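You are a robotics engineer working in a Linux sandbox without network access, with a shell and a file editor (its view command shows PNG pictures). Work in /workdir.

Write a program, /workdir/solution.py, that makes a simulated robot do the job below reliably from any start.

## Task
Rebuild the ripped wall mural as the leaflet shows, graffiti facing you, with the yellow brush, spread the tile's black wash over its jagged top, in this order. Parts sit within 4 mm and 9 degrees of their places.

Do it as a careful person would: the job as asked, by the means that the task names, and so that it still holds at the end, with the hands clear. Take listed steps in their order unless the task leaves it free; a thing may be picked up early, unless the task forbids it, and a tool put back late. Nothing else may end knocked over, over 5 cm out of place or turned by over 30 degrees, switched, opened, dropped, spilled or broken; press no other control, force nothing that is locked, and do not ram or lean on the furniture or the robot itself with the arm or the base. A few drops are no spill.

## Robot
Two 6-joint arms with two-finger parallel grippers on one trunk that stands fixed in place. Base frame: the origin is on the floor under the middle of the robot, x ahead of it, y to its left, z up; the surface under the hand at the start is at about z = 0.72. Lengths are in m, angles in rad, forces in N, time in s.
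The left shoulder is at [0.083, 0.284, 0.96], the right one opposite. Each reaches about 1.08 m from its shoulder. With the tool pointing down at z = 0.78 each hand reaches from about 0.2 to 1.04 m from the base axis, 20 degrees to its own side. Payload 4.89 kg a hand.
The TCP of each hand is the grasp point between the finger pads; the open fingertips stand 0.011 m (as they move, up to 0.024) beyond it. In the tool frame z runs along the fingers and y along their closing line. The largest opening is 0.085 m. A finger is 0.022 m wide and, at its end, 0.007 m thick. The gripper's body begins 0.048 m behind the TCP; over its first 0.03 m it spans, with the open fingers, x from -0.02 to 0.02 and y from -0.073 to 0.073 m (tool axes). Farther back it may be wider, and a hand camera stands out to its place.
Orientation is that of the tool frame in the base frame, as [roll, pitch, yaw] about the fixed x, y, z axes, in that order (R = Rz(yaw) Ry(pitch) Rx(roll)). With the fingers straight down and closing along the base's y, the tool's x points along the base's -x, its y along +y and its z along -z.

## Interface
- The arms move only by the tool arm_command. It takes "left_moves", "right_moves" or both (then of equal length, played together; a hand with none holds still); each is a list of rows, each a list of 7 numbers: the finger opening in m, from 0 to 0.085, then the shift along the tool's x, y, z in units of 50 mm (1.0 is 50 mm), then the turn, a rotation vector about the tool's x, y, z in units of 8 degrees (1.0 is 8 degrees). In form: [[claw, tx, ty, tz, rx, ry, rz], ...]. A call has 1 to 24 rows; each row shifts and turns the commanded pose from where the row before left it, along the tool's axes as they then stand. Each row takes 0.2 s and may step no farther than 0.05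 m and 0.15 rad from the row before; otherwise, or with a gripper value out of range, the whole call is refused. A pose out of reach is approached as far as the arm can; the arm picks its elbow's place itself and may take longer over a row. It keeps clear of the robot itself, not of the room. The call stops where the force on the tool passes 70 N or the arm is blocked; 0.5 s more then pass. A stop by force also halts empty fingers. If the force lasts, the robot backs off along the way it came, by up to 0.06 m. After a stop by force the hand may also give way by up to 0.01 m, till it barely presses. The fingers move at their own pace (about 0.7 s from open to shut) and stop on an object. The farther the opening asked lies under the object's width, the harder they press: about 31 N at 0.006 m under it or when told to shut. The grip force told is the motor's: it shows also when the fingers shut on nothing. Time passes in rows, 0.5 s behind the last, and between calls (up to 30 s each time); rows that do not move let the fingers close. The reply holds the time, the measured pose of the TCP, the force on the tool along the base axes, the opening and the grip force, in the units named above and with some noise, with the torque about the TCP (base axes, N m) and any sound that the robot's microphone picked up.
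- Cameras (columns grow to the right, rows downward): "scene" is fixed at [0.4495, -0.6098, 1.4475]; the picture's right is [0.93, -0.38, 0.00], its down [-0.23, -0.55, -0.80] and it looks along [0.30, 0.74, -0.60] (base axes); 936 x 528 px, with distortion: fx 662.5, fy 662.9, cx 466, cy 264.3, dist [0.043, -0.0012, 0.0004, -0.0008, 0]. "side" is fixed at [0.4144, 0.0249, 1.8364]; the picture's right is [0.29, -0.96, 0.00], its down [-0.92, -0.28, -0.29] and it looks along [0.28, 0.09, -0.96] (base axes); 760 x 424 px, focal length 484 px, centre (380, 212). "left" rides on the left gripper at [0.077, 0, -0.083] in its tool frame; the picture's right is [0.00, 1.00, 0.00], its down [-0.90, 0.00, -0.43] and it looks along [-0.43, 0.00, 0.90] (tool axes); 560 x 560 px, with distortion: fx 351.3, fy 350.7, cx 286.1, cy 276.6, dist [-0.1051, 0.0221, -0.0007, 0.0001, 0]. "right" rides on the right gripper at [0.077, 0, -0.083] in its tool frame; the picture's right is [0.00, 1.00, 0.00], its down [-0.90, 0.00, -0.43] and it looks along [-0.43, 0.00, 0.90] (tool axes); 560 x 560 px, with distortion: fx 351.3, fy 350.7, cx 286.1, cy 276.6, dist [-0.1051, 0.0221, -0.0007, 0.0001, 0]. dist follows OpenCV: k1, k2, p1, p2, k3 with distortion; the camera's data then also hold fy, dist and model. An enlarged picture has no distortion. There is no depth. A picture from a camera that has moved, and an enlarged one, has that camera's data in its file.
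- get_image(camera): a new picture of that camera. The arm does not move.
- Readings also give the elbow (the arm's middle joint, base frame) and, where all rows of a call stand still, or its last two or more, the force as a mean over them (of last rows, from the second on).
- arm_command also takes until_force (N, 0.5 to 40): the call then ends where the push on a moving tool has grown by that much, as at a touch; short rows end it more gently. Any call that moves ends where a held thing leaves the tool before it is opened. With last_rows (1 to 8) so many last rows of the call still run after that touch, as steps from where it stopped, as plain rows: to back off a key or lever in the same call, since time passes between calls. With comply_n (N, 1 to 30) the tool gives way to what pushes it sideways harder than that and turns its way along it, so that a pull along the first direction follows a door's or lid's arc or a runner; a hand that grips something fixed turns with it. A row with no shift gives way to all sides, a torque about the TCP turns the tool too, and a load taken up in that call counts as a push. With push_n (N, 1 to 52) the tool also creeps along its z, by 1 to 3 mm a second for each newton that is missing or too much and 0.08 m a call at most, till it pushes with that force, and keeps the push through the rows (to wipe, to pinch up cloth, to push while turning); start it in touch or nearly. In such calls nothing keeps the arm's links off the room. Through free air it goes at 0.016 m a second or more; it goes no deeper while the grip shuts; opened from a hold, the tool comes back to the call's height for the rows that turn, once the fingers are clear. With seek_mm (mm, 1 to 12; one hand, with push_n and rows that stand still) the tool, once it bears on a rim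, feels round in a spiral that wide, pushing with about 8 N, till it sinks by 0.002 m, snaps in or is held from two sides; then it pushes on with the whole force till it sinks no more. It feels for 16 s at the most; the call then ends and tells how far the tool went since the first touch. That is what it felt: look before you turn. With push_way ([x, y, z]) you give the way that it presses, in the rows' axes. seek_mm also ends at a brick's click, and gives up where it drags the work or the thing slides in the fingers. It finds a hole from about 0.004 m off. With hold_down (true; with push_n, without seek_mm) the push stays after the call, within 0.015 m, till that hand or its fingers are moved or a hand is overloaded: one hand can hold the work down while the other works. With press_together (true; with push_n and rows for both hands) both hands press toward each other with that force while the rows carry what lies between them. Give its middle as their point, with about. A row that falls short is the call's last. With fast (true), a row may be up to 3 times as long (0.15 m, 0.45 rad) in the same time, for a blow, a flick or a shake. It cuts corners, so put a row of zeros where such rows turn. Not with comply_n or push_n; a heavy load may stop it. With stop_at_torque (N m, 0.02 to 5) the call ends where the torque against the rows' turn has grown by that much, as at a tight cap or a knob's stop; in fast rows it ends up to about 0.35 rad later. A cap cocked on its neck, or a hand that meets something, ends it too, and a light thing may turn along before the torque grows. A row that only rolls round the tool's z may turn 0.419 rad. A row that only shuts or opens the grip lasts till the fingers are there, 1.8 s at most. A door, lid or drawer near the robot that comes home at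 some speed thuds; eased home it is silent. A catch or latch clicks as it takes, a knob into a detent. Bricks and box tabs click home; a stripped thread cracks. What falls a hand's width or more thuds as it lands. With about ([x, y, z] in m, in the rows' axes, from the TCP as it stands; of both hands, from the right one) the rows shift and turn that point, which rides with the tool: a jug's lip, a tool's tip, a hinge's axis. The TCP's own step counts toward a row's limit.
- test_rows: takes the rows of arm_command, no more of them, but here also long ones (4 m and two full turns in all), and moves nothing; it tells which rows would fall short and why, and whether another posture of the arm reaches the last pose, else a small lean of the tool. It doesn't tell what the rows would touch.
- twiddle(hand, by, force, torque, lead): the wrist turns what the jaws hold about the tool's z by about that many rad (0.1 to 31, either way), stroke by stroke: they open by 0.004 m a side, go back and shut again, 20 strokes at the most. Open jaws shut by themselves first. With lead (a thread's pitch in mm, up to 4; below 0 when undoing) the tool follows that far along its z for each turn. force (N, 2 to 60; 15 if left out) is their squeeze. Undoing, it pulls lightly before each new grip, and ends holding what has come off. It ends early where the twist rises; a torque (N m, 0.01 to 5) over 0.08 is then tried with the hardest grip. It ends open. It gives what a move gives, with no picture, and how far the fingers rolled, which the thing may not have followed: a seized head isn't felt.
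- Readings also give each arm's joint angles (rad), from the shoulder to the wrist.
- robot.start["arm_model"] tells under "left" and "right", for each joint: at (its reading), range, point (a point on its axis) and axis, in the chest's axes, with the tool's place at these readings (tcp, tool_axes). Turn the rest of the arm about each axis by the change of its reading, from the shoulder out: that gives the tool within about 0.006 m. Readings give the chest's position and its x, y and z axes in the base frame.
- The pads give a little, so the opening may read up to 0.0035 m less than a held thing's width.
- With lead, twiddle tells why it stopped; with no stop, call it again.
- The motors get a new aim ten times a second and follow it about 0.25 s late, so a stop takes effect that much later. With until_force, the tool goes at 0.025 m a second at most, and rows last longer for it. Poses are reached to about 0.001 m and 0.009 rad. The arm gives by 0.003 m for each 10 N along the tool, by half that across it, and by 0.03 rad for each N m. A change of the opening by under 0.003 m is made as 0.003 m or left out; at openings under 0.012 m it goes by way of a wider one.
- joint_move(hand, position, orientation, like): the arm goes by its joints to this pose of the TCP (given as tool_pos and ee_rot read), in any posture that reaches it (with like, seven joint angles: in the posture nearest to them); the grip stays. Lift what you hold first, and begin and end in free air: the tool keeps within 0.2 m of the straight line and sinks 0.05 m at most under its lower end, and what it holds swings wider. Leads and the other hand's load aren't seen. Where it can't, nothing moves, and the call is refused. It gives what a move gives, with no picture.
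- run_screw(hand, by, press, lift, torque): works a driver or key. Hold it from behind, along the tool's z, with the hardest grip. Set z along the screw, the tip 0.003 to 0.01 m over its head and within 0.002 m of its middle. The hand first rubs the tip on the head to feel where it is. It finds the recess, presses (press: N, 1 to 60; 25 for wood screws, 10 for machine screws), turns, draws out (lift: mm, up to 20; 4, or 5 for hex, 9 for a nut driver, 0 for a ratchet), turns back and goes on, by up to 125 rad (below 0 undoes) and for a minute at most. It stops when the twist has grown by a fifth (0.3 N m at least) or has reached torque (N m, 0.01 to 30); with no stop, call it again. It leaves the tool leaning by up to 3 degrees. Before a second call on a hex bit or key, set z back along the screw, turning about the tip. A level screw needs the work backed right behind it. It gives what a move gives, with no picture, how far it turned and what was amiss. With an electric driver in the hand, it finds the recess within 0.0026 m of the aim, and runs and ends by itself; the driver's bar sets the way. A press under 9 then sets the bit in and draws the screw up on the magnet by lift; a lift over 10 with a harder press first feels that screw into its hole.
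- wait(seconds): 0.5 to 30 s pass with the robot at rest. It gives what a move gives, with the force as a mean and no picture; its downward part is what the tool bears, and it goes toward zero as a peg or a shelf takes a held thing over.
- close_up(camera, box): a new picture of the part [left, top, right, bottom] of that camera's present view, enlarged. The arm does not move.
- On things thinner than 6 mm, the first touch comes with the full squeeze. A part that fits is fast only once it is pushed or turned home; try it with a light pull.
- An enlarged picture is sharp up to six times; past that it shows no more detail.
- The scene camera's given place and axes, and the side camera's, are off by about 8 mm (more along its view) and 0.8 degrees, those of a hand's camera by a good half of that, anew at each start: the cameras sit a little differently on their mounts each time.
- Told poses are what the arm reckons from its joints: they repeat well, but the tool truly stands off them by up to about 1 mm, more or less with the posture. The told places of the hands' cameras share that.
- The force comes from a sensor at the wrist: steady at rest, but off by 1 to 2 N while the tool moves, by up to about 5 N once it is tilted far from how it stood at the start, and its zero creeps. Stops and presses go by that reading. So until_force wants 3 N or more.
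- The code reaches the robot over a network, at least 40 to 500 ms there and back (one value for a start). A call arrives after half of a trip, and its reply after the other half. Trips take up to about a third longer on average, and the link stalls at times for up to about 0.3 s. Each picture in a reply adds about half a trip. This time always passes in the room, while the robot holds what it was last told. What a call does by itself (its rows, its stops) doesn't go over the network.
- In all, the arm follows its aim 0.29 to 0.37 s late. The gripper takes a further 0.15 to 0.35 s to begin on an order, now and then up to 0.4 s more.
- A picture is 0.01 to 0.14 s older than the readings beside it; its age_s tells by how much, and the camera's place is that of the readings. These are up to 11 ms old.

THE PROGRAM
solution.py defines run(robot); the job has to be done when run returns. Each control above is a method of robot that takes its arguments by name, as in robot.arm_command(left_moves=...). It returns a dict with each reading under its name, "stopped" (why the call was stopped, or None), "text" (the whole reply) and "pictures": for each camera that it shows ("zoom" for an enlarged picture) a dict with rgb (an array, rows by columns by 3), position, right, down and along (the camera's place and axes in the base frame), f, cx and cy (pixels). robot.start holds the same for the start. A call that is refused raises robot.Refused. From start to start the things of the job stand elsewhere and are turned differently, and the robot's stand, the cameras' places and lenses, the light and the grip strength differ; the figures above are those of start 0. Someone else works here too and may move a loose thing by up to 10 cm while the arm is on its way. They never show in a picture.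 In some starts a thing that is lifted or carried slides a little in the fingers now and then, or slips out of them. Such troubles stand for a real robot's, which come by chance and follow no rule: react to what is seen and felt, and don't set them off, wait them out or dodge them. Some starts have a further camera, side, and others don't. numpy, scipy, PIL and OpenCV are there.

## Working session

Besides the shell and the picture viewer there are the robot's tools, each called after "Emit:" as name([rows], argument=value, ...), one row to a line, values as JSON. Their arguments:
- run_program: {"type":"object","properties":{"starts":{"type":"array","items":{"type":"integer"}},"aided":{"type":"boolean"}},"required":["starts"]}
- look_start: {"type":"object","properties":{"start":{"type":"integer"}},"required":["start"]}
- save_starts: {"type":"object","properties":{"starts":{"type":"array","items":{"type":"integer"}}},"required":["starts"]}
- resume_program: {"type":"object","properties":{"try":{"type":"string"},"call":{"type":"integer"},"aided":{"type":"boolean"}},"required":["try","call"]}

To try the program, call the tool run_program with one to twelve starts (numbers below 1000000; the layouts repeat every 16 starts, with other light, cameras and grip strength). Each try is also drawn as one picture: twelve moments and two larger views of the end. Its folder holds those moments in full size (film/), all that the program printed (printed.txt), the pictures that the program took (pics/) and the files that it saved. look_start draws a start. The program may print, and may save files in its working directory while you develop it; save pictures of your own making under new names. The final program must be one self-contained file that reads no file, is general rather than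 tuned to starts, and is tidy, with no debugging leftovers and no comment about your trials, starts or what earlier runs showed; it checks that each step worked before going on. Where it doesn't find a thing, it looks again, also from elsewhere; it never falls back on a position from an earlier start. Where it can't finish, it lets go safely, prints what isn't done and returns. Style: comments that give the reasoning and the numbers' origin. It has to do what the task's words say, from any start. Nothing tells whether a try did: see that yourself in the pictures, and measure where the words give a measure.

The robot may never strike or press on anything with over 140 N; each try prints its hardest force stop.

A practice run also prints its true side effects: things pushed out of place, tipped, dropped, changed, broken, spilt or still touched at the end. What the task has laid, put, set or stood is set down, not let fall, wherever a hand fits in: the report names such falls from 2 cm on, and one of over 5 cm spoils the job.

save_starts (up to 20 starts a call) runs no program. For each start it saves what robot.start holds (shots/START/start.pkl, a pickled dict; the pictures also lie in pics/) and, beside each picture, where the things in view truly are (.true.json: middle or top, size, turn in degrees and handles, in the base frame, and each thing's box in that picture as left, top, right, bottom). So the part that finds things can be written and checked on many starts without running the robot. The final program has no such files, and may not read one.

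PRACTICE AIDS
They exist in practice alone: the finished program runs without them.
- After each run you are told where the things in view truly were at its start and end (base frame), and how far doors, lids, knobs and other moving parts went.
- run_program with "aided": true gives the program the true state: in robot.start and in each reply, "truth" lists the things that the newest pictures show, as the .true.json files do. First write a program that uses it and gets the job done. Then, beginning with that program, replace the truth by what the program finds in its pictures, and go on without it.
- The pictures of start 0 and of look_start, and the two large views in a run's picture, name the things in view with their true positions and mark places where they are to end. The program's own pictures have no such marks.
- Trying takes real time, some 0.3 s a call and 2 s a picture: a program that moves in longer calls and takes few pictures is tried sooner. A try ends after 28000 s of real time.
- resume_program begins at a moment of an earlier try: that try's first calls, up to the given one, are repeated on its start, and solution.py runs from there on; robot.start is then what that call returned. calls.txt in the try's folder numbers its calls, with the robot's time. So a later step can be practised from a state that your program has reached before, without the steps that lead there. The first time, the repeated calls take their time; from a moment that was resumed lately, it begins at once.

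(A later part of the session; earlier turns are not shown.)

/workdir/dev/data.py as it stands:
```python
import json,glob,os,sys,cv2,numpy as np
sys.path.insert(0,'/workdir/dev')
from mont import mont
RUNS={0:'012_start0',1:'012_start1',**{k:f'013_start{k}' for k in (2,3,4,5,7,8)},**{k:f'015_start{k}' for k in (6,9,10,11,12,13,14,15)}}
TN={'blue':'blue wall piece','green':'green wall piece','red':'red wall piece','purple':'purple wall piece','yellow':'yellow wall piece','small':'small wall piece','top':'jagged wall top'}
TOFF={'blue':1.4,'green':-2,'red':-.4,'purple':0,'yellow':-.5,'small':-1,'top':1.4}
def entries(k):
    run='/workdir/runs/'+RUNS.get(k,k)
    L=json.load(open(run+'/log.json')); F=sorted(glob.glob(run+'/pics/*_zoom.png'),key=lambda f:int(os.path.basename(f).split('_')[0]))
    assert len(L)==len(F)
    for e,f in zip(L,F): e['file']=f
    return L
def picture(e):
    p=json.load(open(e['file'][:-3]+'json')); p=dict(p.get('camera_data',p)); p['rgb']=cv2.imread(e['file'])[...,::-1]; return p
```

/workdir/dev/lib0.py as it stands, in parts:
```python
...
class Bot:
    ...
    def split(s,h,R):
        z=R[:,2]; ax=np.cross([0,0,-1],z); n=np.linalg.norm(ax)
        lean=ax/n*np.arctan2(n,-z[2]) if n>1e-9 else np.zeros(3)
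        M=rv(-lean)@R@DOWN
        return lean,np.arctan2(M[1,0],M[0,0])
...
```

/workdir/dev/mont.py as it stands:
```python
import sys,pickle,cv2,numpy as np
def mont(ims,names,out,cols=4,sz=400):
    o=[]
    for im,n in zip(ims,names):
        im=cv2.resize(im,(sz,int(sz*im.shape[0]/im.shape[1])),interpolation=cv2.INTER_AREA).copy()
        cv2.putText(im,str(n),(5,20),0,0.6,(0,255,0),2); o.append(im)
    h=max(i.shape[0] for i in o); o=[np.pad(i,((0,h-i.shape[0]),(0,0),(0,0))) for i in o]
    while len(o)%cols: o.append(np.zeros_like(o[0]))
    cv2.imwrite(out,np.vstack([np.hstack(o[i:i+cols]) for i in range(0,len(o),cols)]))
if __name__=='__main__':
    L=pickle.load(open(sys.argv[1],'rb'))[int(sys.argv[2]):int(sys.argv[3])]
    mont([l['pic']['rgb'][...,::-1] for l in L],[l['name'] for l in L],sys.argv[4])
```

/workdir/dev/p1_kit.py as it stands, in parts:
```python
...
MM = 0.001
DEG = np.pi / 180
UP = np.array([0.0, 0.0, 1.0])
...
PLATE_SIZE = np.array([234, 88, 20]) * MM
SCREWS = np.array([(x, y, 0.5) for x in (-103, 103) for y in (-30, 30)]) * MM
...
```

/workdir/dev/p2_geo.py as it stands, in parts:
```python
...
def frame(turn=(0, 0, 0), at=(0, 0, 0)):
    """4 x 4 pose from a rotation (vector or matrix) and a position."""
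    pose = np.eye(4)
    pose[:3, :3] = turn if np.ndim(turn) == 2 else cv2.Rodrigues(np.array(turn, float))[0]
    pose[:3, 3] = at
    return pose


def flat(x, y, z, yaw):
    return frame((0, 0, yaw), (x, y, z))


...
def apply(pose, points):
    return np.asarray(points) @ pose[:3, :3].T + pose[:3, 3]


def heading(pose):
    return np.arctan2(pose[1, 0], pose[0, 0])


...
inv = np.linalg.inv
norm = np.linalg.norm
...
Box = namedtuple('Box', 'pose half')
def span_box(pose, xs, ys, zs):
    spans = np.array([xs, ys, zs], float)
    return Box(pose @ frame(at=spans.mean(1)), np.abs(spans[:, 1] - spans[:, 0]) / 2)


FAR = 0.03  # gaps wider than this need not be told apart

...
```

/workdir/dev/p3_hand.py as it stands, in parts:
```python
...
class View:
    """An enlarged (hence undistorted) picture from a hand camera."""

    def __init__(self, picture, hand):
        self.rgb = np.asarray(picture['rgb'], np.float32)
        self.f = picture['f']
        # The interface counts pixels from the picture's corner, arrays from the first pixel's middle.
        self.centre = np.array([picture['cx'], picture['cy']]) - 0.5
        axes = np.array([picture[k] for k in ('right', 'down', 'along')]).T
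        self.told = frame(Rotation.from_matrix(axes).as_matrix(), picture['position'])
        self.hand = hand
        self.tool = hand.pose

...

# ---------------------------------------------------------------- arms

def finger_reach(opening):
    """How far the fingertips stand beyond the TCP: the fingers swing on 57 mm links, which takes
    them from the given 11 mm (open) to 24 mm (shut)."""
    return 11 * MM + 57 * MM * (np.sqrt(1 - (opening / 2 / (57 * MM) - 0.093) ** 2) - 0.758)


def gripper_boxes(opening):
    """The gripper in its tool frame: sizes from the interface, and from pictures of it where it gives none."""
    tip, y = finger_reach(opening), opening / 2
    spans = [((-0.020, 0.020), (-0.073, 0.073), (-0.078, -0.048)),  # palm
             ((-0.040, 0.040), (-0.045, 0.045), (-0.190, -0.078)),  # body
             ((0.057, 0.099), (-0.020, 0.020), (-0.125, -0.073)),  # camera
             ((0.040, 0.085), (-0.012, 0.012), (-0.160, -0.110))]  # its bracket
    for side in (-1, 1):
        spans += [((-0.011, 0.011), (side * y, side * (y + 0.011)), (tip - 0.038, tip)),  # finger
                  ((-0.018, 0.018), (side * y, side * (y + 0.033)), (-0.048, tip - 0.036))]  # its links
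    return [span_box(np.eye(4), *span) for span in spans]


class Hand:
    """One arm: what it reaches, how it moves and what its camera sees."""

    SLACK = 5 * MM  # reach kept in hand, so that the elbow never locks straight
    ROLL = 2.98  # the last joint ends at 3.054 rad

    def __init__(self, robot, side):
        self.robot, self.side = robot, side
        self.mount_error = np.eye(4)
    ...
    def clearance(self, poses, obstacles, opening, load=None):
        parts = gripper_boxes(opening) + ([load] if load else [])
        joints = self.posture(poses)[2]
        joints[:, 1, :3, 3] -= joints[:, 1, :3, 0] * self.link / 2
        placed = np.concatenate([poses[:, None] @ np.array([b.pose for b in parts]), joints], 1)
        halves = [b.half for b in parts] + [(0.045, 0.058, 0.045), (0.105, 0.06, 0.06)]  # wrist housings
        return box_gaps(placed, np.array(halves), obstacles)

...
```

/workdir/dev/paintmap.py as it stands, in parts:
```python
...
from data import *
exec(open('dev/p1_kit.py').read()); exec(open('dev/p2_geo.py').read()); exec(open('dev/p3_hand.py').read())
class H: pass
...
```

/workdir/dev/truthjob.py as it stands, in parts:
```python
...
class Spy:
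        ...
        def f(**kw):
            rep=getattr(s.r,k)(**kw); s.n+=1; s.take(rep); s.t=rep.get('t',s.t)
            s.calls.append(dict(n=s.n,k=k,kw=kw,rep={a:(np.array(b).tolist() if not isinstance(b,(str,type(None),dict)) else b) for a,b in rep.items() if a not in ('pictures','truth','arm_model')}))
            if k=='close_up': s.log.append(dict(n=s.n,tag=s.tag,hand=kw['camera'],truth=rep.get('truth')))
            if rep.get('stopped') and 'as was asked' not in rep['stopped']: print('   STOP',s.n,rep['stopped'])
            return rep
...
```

View /workdir/pics/m.png

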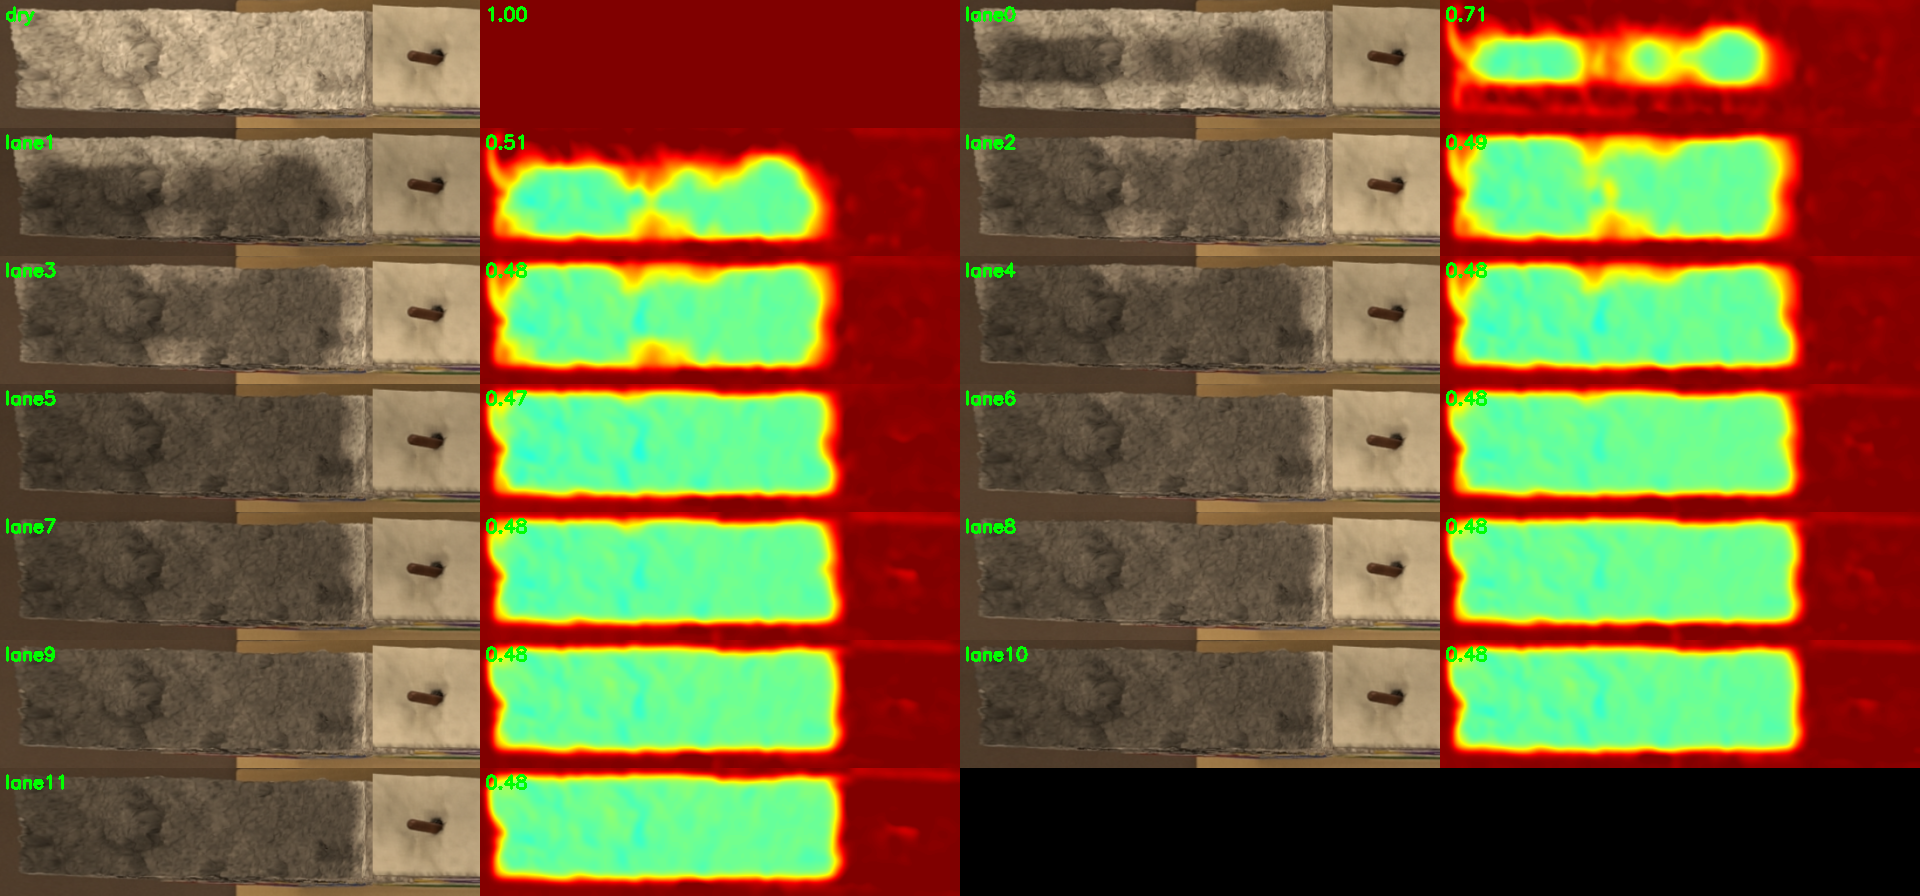

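```bash
cd /workdir; python3 - <<'E'
s=open('dev/p3_hand.py').read()
a=s.index("# ---------------------------------------------------------------- arms")
open('dev/p4_hand.py','w').write("\n\n"+s[a:])
E
mv dev/p3_hand.py dev/old_p3_hand.py
cat > dev/p3_view.py <<'E'


# ---------------------------------------------------------------- pictures

# The hand camera's axes (right, down, along) and place in the tool frame, as the interface gives them.
MOUNT = frame(np.array([[0, 1, 0], [-0.9029, 0, -0.4299], [-0.4299, 0, 0.9029]]).T, (0.077, 0, -0.083))
# Light multiplies colours, so they are kept as logarithms: brightness, warmth (red over blue), and tint
# (green over both others), which hardly changes between lamp light and daylight.
CHANNELS = np.array([[1 / 3, 1, -1], [1 / 3, 0, 2], [1 / 3, -1, -1]], np.float32)


class View:
    """An enlarged (hence undistorted) picture from a hand camera."""

    def __init__(self, picture, hand):
        self.f = picture['f']
        # The interface counts pixels from the picture's corner, arrays from the first pixel's middle.
        self.centre = np.array([picture['cx'], picture['cy']]) - 0.5
        axes = np.array([picture[k] for k in ('right', 'down', 'along')]).T
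        self.told = frame(Rotation.from_matrix(axes).as_matrix(), picture['position'])
        self.hand = hand
        # Blur and an offset of 6 grey levels keep the grain of dark parts down.
        self.image = np.log(blur(np.asarray(picture['rgb'], np.float32), 1) + 6) @ CHANNELS
        hidden = np.zeros(self.image.shape[:2], np.uint8)
        for box in finger_boxes(hand.width):
            cv2.fillConvexPoly(hidden, self.hull(Box(hand.pose @ box.pose, box.half)), 1)
        self.image[hidden > 0] = np.nan

    @property
    def pose(self):
        return self.told @ self.hand.mount_error

    @property
    def eye(self):
        return self.pose[:3, 3]

    def project(self, points):
        local = apply(inv(self.pose), points)
        return local[..., :2] / np.maximum(local[..., 2:], 0.01) * self.f + self.centre

    def hull(self, box):
        return cv2.convexHull(self.project(corners(box)).round().astype(np.int32))

    def at_height(self, pixels, z):
        plane = (np.asarray(pixels, float) - self.centre) / self.f
        rays = np.concatenate([plane, np.ones_like(plane[..., :1])], -1) @ self.pose[:3, :3].T
        return self.eye + rays * (z - self.eye[2]) / rays[..., 2:]

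    def sample(self, points, image=None):
        """The picture's values at a 2-d array of points; NaN outside it and behind the fingers."""
        pixels = self.project(points).astype(np.float32)
        return cv2.remap(self.image if image is None else image, pixels, None, cv2.INTER_LINEAR,
                         borderMode=cv2.BORDER_CONSTANT, borderValue=(np.nan,) * 3)


def blur(image, sigma):
    return cv2.GaussianBlur(image, (0, 0), sigma)


def grid(xs, ys, z):
    """Points on a level plane, as an array of rows (y) by columns (x)."""
    x, y = np.meshgrid(xs, ys)
    return np.stack([x, y, np.broadcast_to(z, x.shape)], -1)


def known_mean(values, axis=0, empty=0.0):
    """Mean of the values that are not NaN."""
    count = np.isfinite(values).sum(axis)
    return np.where(count, np.nansum(values, axis) / np.maximum(count, 1), empty)


def edge_strength(step):
    """0 to 1 for the change of colour (last axis) across 2 mm, going outward from a top face.

    Tops catch the light, so they are mostly brighter than what lies around; a step the other way counts
    little. Shadows' soft rims stay under 0.1, tops' edges reach 0.3 to 1."""
    size = np.maximum(-step[..., 0], 0.4 * step[..., 0]) ** 2 + 0.25 * (step[..., 1:] ** 2).sum(-1)
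    return size / (size + 0.15 ** 2)


CELL = 2 * MM


def rectangles(views, area, size, z, play=3 * MM):
    """Level rectangles of this size (give or take `play` at each end) and height, the clearest first,
    as (score, pose). The area is ((x from, x to), (y from, y to))."""
    xs, ys = (np.arange(a, b, CELL) for a, b in area)
    turns = np.arange(0, 180, 7.5)
    plans = [v.sample(grid(xs, ys, z), blur(v.image, 0.4 * CELL * v.f / (v.eye[2] - z))) for v in views]
    slopes = np.array([[cv2.Sobel(p, -1, *way) / 5 for way in ((1, 0), (0, 1))] for p in plans if np.isfinite(p).any()])
    if not len(slopes):
        return []
    # How well each cell shows an edge that faces each of 48 ways.
    facing = [known_mean(edge_strength(slopes[:, 0] * np.float32(np.cos(a)) + slopes[:, 1] * np.float32(np.sin(a))),
                         empty=0.25).astype(np.float32) for a in np.r_[turns, turns + 180] * DEG]
    scores = []
    for i, turn in enumerate(turns):
        sides = []
        for k in range(4):
            normal = (turn + 90 * k) * DEG
            out, along = np.array([np.cos(normal), np.sin(normal)]), np.array([-np.sin(normal), np.cos(normal)])
            edge = facing[(i + 12 * k) % 48]
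            line = sum(shifted(edge, along * t * size[1 - k % 2] / CELL) for t in np.linspace(-0.4, 0.4, 7)) / 7
            slack = np.linspace(-1, 1, 3) * CELL / 2 if k % 2 else np.linspace(-play, play, 5)
            sides.append(np.max([shifted(line, out * (size[k % 2] / 2 + s) / CELL) for s in slack], 0))
        scores.append(np.prod(sides, 0) ** 0.25)  # all four sides have to be there
    best, which = np.max(scores, 0), np.argmax(scores, 0)
    peaks = np.argwhere((best == cv2.dilate(best, np.ones((11, 11), np.uint8))) & (best > 0.2))
    found = [(best[r, c], flat(xs[c], ys[r], z, turns[which[r, c]] * DEG)) for r, c in peaks]
    return sorted(found, key=lambda f: -f[0])


def shifted(image, by):
    return cv2.warpAffine(image, np.array([[1, 0, -by[0]], [0, 1, -by[1]]]), image.shape[::-1])


Outline = namedtuple('Outline', 'points normals weights')


def trace(corners_in_turn, step=2.5 * MM, weight=1.0):
    """Points along a closed line that runs anticlockwise as seen from above, with their outward normals."""
    points, normals = [], []
    for a, b in zip(corners_in_turn, np.roll(corners_in_turn, -1, 0)):
        n = max(1, round(norm(b - a) / step))
        points += [a + (b - a) * (i + 0.5) / n for i in range(n)]
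        normals += [np.cross(b - a, UP) / norm((b - a)[:2])] * n
    return Outline(np.array(points), np.array(normals), np.full(len(points), weight))


def oblong(length, width):
    return trace(np.array([(-1, -1, 0), (1, -1, 0), (1, 1, 0), (-1, 1, 0)]) * (length / 2, width / 2, 0), length / 30)


def settle(views, outline, pose, reaches=(6, 3, 1.5, 1.5)):
    """Shift and turn an outline about the vertical till it lies on the edges in the views.

    Returns the pose and, from 0 to 1, how much of the outline has an edge under it."""
    for reach in reaches:
        points, normals = apply(pose, outline.points), outline.normals @ pose[:3, :3].T
        across = np.arange(-reach - 0.5, reach + 0.6, 0.25) * MM
        lines = points[:, None] + normals[:, None] * across[:, None]
        colours = np.array([v.sample(lines) for v in views])
        steps, across = colours[:, :, 4:] - colours[:, :, :-4], across[2:-2]
        seen = np.isfinite(steps).all((2, 3))
        if seen.sum() < len(points) / 3:
            return pose, 0.0
        # Of the steps along each line, prefer the sharp and the near.
        strength = edge_strength(1.5 * np.nan_to_num(steps))
        pull = strength ** 2 * np.sqrt(norm(np.nan_to_num(steps), axis=-1)) * np.exp(-(across / (reach * MM)) ** 2)
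        pick = pull.argmax(-1)
        offset = across[pick].ravel()
        strength = np.take_along_axis(strength, pick[..., None], -1)[..., 0]
        lever = np.cross(points - pose[:3, 3], normals)[:, 2]
        rows = np.tile(np.c_[normals[:, :2], lever / 0.02], (len(views), 1))
        weight, change = (strength * seen * outline.weights).ravel(), np.zeros(3)
        for _ in range(4):
            w = weight / (1 + ((offset - rows @ change) / (0.4 * reach * MM)) ** 2)
            change = np.linalg.solve(rows.T @ (rows * w[:, None]) + 0.5 * np.eye(3), rows.T @ (w * offset))
        pose = frame(at=pose[:3, 3] + (*change[:2], 0)) @ frame((0, 0, change[2] / 0.02)) @ frame(pose[:3, :3])
    near = np.exp(-((offset - rows @ change) / (1.2 * MM)) ** 2)
    return pose, float(weight @ near / (seen * outline.weights).sum())


def screws_in(view, base, reach):
    """(number, pixel) of the plate's screws that show within `reach` of where they are expected."""
    step = 0.25 * MM
    span = np.arange(-reach - 8 * MM, reach + 8 * MM, step)
    radius = np.hypot(*np.meshgrid(*[np.arange(-30, 31) * step] * 2))
    head, ring = (m.astype(np.float32) / m.sum() for m in (radius < 3.5 * MM, (radius > 5 * MM) & (radius < 7.5 * MM)))
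    found = []
    for i, screw in enumerate(apply(base, SCREWS)):
        points = screw + grid(span, span, 0)
        warmth = view.sample(points)[..., 1]
        # Steel is grey and the wood around it warm: their warmth differs by 0.4 and more.
        around = cv2.filter2D(np.nan_to_num(warmth), -1, ring)
        contrast = (around - cv2.filter2D(np.nan_to_num(warmth, nan=3), -1, head))[30:-30, 30:-30]
        r, c = np.unravel_index(contrast.argmax(), contrast.shape)
        drop = around[r + 30, c + 30] - warmth[r:r + 61, c:c + 61]
        if contrast[r, c] < 0.2 or not np.isfinite(drop).all():
            continue
        grey = np.clip(drop / contrast[r, c] * 2 - 0.5, 0, 1)
        inside = grey * (radius < 5.5 * MM)
        if 0.75 < inside.sum() * step ** 2 / (np.pi * (4 * MM) ** 2) < 1.25 and grey[radius > 5.5 * MM].mean() < 0.06:
            found.append((i, view.project(np.tensordot(inside, points[r:r + 61, c:c + 61], 2) / inside.sum())))
    return found


def adjust(base, sightings, hands):
    """Fit the plate's place and each camera's seat on its mount to the screws seen: (view, number, pixel).

    The interface puts a camera within about 5 mm and half a degree of its told place; that holds the fit
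    where the views don't. A screw is placed to about 0.3 mm, the arm's own error included."""
    def misfit(x):
        for hand, error in zip(hands, x[3:].reshape(-1, 6)):
            hand.mount_error = frame(error[3:] * 0.5 * DEG, error[:3] * 5 * MM)
        screws = apply(base @ flat(*x[:2] * MM, 0, x[2] * DEG), SCREWS)
        off = np.array([v.at_height(pixel, screws[i, 2]) - screws[i] for v, i, pixel in sightings])
        return np.r_[off[:, :2].ravel() / (0.3 * MM), x[3:]]

    fit = least_squares(misfit, np.zeros(3 + 6 * len(hands)), loss='soft_l1', f_scale=2)
    typical = np.median(np.abs(misfit(fit.x)[:2 * len(sightings)])) * 0.3 * MM
    return base @ flat(*fit.x[:2] * MM, 0, fit.x[2] * DEG), typical
E
python3 - <<'E'
s=open('/workdir/dev/p4_hand.py').read()
a=s.index("def gripper_boxes(opening):"); b=s.index("class Hand:")
s=s[:a]+'''def finger_boxes(opening):
    """The fingers, their links and the palm in the tool frame: sizes from the interface, and from pictures
    of the gripper where it gives none."""
    tip, y = finger_reach(opening), opening / 2
    spans = [((-0.020, 0.020), (-0.073, 0.073), (-0.078, -0.048))]
    for side in (-1, 1):
        spans += [((-0.011, 0.011), (side * y, side * (y + 0.011)), (tip - 0.038, tip)),
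                  ((-0.018, 0.018), (side * y, side * (y + 0.033)), (-0.048, tip - 0.036))]
    return [span_box(np.eye(4), *span) for span in spans]


WRIST_BOXES = [span_box(np.eye(4), *span) for span in (
    ((-0.040, 0.040), (-0.045, 0.045), (-0.190, -0.078)),  # the gripper's body
    ((0.057, 0.099), (-0.020, 0.020), (-0.125, -0.073)),  # the camera
    ((0.040, 0.085), (-0.012, 0.012), (-0.160, -0.110)))]  # its bracket


'''+s[b:]
s=s.replace("parts = gripper_boxes(opening) +","parts = finger_boxes(opening) + WRIST_BOXES +")
open('/workdir/dev/p4_hand.py','w').write(s)
s=open('/workdir/dev/p2_geo.py').read()
s=s.replace('''FAR = 0.03''','''def corners(box):
    return apply(box.pose, np.array(list(product((-1, 1), repeat=3))) * box.half)


FAR = 0.03''')
open('/workdir/dev/p2_geo.py','w').write(s)
E
cat > dev/env.py <<'E'
import sys,time,pickle,warnings; sys.path.insert(0,'/workdir/dev')
from data import *
for _f in sorted(glob.glob('/workdir/dev/p[0-9]_*.py')): exec(compile(open(_f).read(),_f,'exec'))
class H:
    def __init__(s,side): s.side=side; s.mount_error=np.eye(4)
def hands_of(k):
    hs={s:H(s) for s in ('left','right')}
    if os.path.exists(f'/workdir/dev/cal/{k}.pkl'):
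        c=pickle.load(open(f'/workdir/dev/cal/{k}.pkl','rb'))
        for s in hs: hs[s].mount_error=c[s]
        return hs,c['base']
    return hs,None
def view(e,hs):
    h=hs[e['hand']]; h.pose=np.array(e['tool']); h.width=e['width']; v=View(picture(e),h); v.e=e; return v
def true_base(E):
    t=[t for e in E for t in e['truth'] or [] if t['name']=='wash tile'][0]['centre']
    return flat(round((t[0]+.17)/.01)*.01,round((t[1]+.27)/.01)*.01,0.74,-np.pi/2)
E
cat > dev/t_cal.py <<'E'
from env import *
os.makedirs('dev/cal',exist_ok=True)
for k in range(16):
    E=entries(k); hs={s:H(s) for s in ('left','right')}; T=true_base(E); t0=time.time()
    v=view(E[1],hs); R=rectangles([v],((0.6,1.0),(-0.15,0.4)),PLATE_SIZE[:2],0.74,4*MM); t1=time.time()
    base,sc=settle([v],oblong(*PLATE_SIZE[:2]),R[0][1]); 
    if base[1,0]>0: base=base@frame((0,0,np.pi))
    d0=(base[:2,3]-T[:2,3])*1000
    V=[view(e,hs) for e in E if e['tag']=='cal']
    S=[(v,i,p) for v in V for i,p in screws_in(v,base,0.018)]
    base,typ=adjust(base,S,list(hs.values())); n1=len(S)
    S=[(v,i,p) for v in V for i,p in screws_in(v,base,0.003)]
    base,typ=adjust(base,S,list(hs.values())); d1=(base[:2,3]-T[:2,3])*1000; n2=len(S)
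    V=[view(e,hs) for e in E if e['tag'].split()[0] in ('cal','survey','wide0','insp0','insp1','insp2','carried','placed','hover')]
    S=[(v,i,p) for v in V for i,p in screws_in(v,base,0.003)]
    base,typ2=adjust(base,S,list(hs.values()))
    print(k,[round(float(r[0]),2) for r in R[:3]],'%.2f'%sc,d0.round(1),n1,n2,'typ %.2f'%(typ*1000),d1.round(1),'|',len(S),'%.2f'%(typ2*1000),((base[:2,3]-T[:2,3])*1000).round(1),'%.2f'%(heading(base)/DEG+90),*[(h.mount_error[:3,3]*1000).round(1) for h in hs.values()],'t %.1f'%(t1-t0))
    pickle.dump(dict(base=base,**{s:h.mount_error for s,h in hs.items()}),open(f'dev/cal/{k}.pkl','wb'))
E
python3 dev/t_cal.py
```

```text
0 [0.82, 0.37, 0.36] 0.62 [-5.7 -2.6] 30 30 typ 0.31 [-0.1 -0.6] | 59 0.35 [ 0.3 -0.3] -0.05 [ 0.   2.3 -6.5] [ 0.4  2.7 -0.7] t 0.4
1 [0.77, 0.33, 0.32] 0.55 [-4.3 -3.2] 30 30 typ 0.27 [-0.1 -0.2] | 63 0.35 [ 0.1 -0.6] -0.04 [1.5 1.4 1.8] [ 0.2 -2.4 -7.7] t 0.3
2 [0.81, 0.32, 0.3] 0.58 [1.5 5.1] 30 30 typ 0.31 [-0.9  0.8] | 49 0.37 [-0.5  0.9] -0.05 [-6.3  0.3  2.1] [-7.3  5.8  0.8] t 0.3
3 [0.79, 0.36, 0.34] 0.53 [2.6 2.7] 30 30 typ 0.26 [-0.7  0.3] | 52 0.36 [-0.1  0.6] -0.00 [-0.2 -0.1  4.6] [-1.7  1.4  4.8] t 0.3
4 [0.83, 0.38, 0.34] 0.66 [-4.  -0.1] 30 30 typ 0.31 [-0.6 -0.2] | 64 0.39 [-0.2  0.1] -0.04 [-2.  -0.6 -0.1] [-0.2  3.1  1.6] t 0.3
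5 [0.86, 0.37, 0.35] 0.71 [-4.3  6.8] 30 30 typ 0.30 [-1.6  0.3] | 62 0.31 [-1.   0.3] 0.04 [-1.9  1.6  3.8] [ 2.2  7.1 -6. ] t 0.3
6 [0.79, 0.38, 0.3] 0.58 [-8.1 -2.6] 30 30 typ 0.34 [-0.5 -0.7] | 66 0.44 [-0.8 -0.9] -0.03 [ 1.3  1.1 -4.1] [-3.7 -1.9  2.1] t 0.3
7 [0.84, 0.36, 0.32] 0.64 [ 2.6 10.8] 30 30 typ 0.27 [-0.1  0.8] | 50 0.38 [-0.4  0.4] -0.02 [-3.4 -2.  -6.6] [-0.3  6.6 -4.6] t 0.3
8 [0.79, 0.39, 0.36] 0.60 [-2.8  3.2] 30 30 typ 0.28 [-0.3  0.1] | 71 0.39 [-0.5  0.6] 0.01 [-0.5  0.2 -1.5] [-5.9  5.  -0.4] t 0.3
9 [0.85, 0.38, 0.35] 0.68 [0.1 6.5] 27 27 typ 0.23 [-0.6  0.2] | 70 0.36 [0.2 0.6] 0.04 [-4.   6.5 -2.8] [-2.5  1.9 -5. ] t 0.3
10 [0.82, 0.38, 0.36] 0.65 [-4.2  2.5] 30 30 typ 0.25 [-1.7  0.8] | 64 0.35 [-0.4  0. ] -0.02 [1.2 1.5 0.8] [-4.8  3.3 15.3] t 0.3
11 [0.79, 0.34, 0.33] 0.56 [-2.9  2.8] 30 30 typ 0.25 [-1.   0.6] | 66 0.36 [-1.   0.5] 0.06 [ 0.8 -0.  -3.8] [-0.2  5.3  3.3] t 0.3
12 [0.81, 0.31, 0.3] 0.53 [ 1.9 -6. ] 30 30 typ 0.28 [-0.4  0.6] | 66 0.31 [-0.2  0.6] 0.01 [ 5.  -4.3  0.5] [-4.7  3.3 -0.9] t 0.3
13 [0.81, 0.33, 0.32] 0.64 [4.6 0.6] 30 30 typ 0.23 [-2.6  0.3] | 61 0.36 [0.5 0.3] -0.04 [-3.3 -1.3 -3.6] [-0.9 -1.9  3.7] t 0.3
14 [0.82, 0.39, 0.34] 0.45 [4.3 9.9] 29 29 typ 0.33 [ 0.3 -0.7] | 57 0.35 [1.2 0.1] 0.07 [-2.1 -1.5 11.4] [-3.2 -2.  -2.2] t 0.3
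15 [0.84, 0.39, 0.37] 0.65 [-1.3  1.7] 30 29 typ 0.36 [-0.4 -0. ] | 59 0.40 [0.3 0.6] 0.06 [-1.7  3.3  3.7] [ 3.9 -1.8  6. ] t 0.3
```

```bash
cd /workdir; ls; ls dev; wc -l dev/*.py; cat dev/p1_kit.py dev/p2_geo.py
```

```text
dev
pics
runs
shots
solution.py
start0
t1.py
t2.py
t3.py
ba1.py
ba2.py
cal
chk.py
data.py
env.py
ex1.py
ex2.py
ex3.py
ex4.py
ex5.py
ex_grip.py
ex_paint.py
grips.py
lib0.py
m1.py
mont.py
old_p3_hand.py
p1_kit.py
p2_geo.py
p3_view.py
p4_hand.py
paintmap.py
seg1.py
show.py
start0lit.py
t_cal.py
t_plan.py
truthjob.py
   45 dev/ba1.py
   26 dev/ba2.py
   17 dev/chk.py
   14 dev/data.py
   17 dev/env.py
   32 dev/ex1.py
   32 dev/ex2.py
   38 dev/ex3.py
   37 dev/ex4.py
   33 dev/ex5.py
   22 dev/ex_grip.py
   48 dev/ex_paint.py
   11 dev/grips.py
   63 dev/lib0.py
   26 dev/m1.py
   12 dev/mont.py
  240 dev/old_p3_hand.py
   50 dev/p1_kit.py
   98 dev/p2_geo.py
  202 dev/p3_view.py
  204 dev/p4_hand.py
   16 dev/paintmap.py
   14 dev/seg1.py
   11 dev/show.py
    3 dev/start0lit.py
   18 dev/t_cal.py
   16 dev/t_plan.py
  191 dev/truthjob.py
 1536 total
"""Rebuild the ripped mural on its four rods, then brush the black wash over its jagged top."""
from collections import namedtuple
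from itertools import product

import cv2
import numpy as np
from scipy.optimize import least_squares
from scipy.spatial.transform import Rotation

MM = 0.001
DEG = np.pi / 180
UP = np.array([0.0, 0.0, 1.0])

TABLE = 0.72
PLATE_SIZE = np.array([234, 88, 20]) * MM
SCREWS = np.array([(x, y, 0.5) for x in (-103, 103) for y in (-30, 30)]) * MM
RODS = np.array([(-63, 0, 100), (-21, 0, 105), (21, 0, 102), (63, 0, 119.5)]) * MM
THICK = 34 * MM


class Piece:
    def __init__(self, name, seat, holes, mouth, top, foot):
        self.name = name
        self.seat = np.array([seat[0], 0, seat[1]]) * MM
        self.holes = np.array([(x, 0, z) for x, z in holes]).reshape(-1, 3) * MM
        self.mouths = np.array([(x, 0, z) for x, z in mouth]) * MM
        self.top = np.array(top) * MM
        self.foot = np.array(foot) * MM
        self.height = self.top[:, 1].max()
        self.ends = min(self.top[0, 0], self.foot[0]), max(self.top[-1, 0], self.foot[1])

    def top_at(self, x):
        return np.interp(x, *self.top.T)

    def box(self, pose):
        return span_box(pose, self.ends, (-THICK / 2, THICK / 2), (0, self.height))


PIECES = [
    Piece('blue', (-42, 0), [(-21, 43.1), (21, 44.1)], [(-21, 0), (21, 0)],
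          [(-39, 38), (-23, 45), (0, 37), (17, 45), (34, 42)], (-44, 47)),
    Piece('green', (42, 0), [(-21, 45), (21, 45)], [(-21, 0), (21, 0)],
          [(-48, 41), (-28, 48), (5, 37), (19, 46), (40, 38)], (-37, 44)),
    Piece('red', (-63, 38), [(0, 42)], [(0, 5)], [(-17, 42), (17, 42)], (-20, 19)),
    Piece('purple', (63, 38), [(0, 42)], [(0, 6)], [(-17, 42), (17, 42)], (-20.5, 20.5)),
    Piece('yellow', (0, 38), [(-21, 42), (21, 42)], [(-21, 6), (21, 7)], [(-46, 42), (46, 42)], (-44, 44)),
    Piece('small', (63, 80), [(0, 23.4)], [(0, 0)], [(-19, 31), (-8, 27), (5, 22), (16, 22)], (-19, 17)),
    Piece('top', (-21, 80), [], [(-42, 0), (0, 0), (42, 0)],
          [(-59, 51), (-31, 56), (-15, 51), (0, 51), (37, 50), (50, 44), (59, 37), (61, 30)], (-59.3, 62.2)),
]


# ---------------------------------------------------------------- frames and boxes

class Trouble(Exception):
    """A step did not work; the caller may try it another way."""


def frame(turn=(0, 0, 0), at=(0, 0, 0)):
    """4 x 4 pose from a rotation (vector or matrix) and a position."""
    pose = np.eye(4)
    pose[:3, :3] = turn if np.ndim(turn) == 2 else cv2.Rodrigues(np.array(turn, float))[0]
    pose[:3, 3] = at
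    return pose


def flat(x, y, z, yaw):
    return frame((0, 0, yaw), (x, y, z))


def moved(pose, by):
    """The pose (or poses) shifted along the base axes."""
    pose = pose.copy()
    pose[..., :3, 3] += by
    return pose


def apply(pose, points):
    return np.asarray(points) @ pose[:3, :3].T + pose[:3, 3]


def heading(pose):
    return np.arctan2(pose[1, 0], pose[0, 0])


def rotvec(matrix):
    return Rotation.from_matrix(matrix).as_rotvec()


def wrap(angle):
    return (angle + np.pi) % (2 * np.pi) - np.pi


inv = np.linalg.inv
norm = np.linalg.norm
DOWN = frame((0, np.pi, 0))  # fingers down, closing along y, camera towards the robot

Box = namedtuple('Box', 'pose half')


def span_box(pose, xs, ys, zs):
    spans = np.array([xs, ys, zs], float)
    return Box(pose @ frame(at=spans.mean(1)), np.abs(spans[:, 1] - spans[:, 0]) / 2)


def corners(box):
    return apply(box.pose, np.array(list(product((-1, 1), repeat=3))) * box.half)


FAR = 0.03  # gaps wider than this need not be told apart


def box_gaps(poses, halves, obstacles):
    """Smallest gap to the obstacles for each of N sets of K boxes (poses: N x K x 4 x 4).

    The gap of two boxes is their widest parting along the 15 separating axes: never more than
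    their true distance, and negative where they overlap."""
    gaps = np.full(len(poses), FAR)
    for box in obstacles:
        local = (poses[..., :3, 3] - box.pose[:3, 3]) @ box.pose[:3, :3]
        near = norm(np.maximum(np.abs(local) - box.half, 0), axis=-1) - norm(halves, axis=-1) < FAR
        n, k = np.nonzero(near)
        if not len(n):
            continue
        own = poses[n, k, :3, :3].transpose(0, 2, 1) @ box.pose[:3, :3]
        other = np.broadcast_to(np.eye(3), own.shape)
        axes = np.concatenate([own, other, np.cross(own[:, :, None], other[:, None]).reshape(-1, 9, 3)], 1)
        length = norm(axes, axis=-1)
        parting = (np.abs(axes @ local[n, k, :, None])[..., 0] - np.abs(axes) @ box.half
                   - (np.abs(axes @ own.transpose(0, 2, 1)) @ halves[k, :, None])[..., 0])
        np.minimum.at(gaps, n, np.where(length > 0.01, parting / np.maximum(length, 0.01), -1).max(1))
    return gaps


def blend(a, b, turns=0, least=1):
    """Poses on the straight way from a to b, without a. The tool's lean from the vertical and its
    yaw change evenly; turns (-1, 0, 1) chooses the way round."""
    ends = []
    for pose in (a, b):
        axis = np.cross(-UP, pose[:3, 2])
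        lean = axis / max(norm(axis), 1e-12) * np.arctan2(norm(axis), -pose[2, 2])
        ends.append(np.r_[pose[:3, 3], lean, heading(frame(-lean) @ pose @ DOWN)])
    change = ends[1] - ends[0]
    change[6] = wrap(change[6]) + 2 * np.pi * turns
    # 0.14 rad a row stays under the interface's 0.15.
    n = int(np.ceil(max(norm(change[:3]) / 0.02, (norm(change[3:6]) + abs(change[6])) / 0.14, least)))
    return np.array([frame(v[3:6], v[:3]) @ frame((0, 0, v[6])) @ DOWN
                     for v in ends[0] + np.outer(np.arange(1, n + 1) / n, change)])
```

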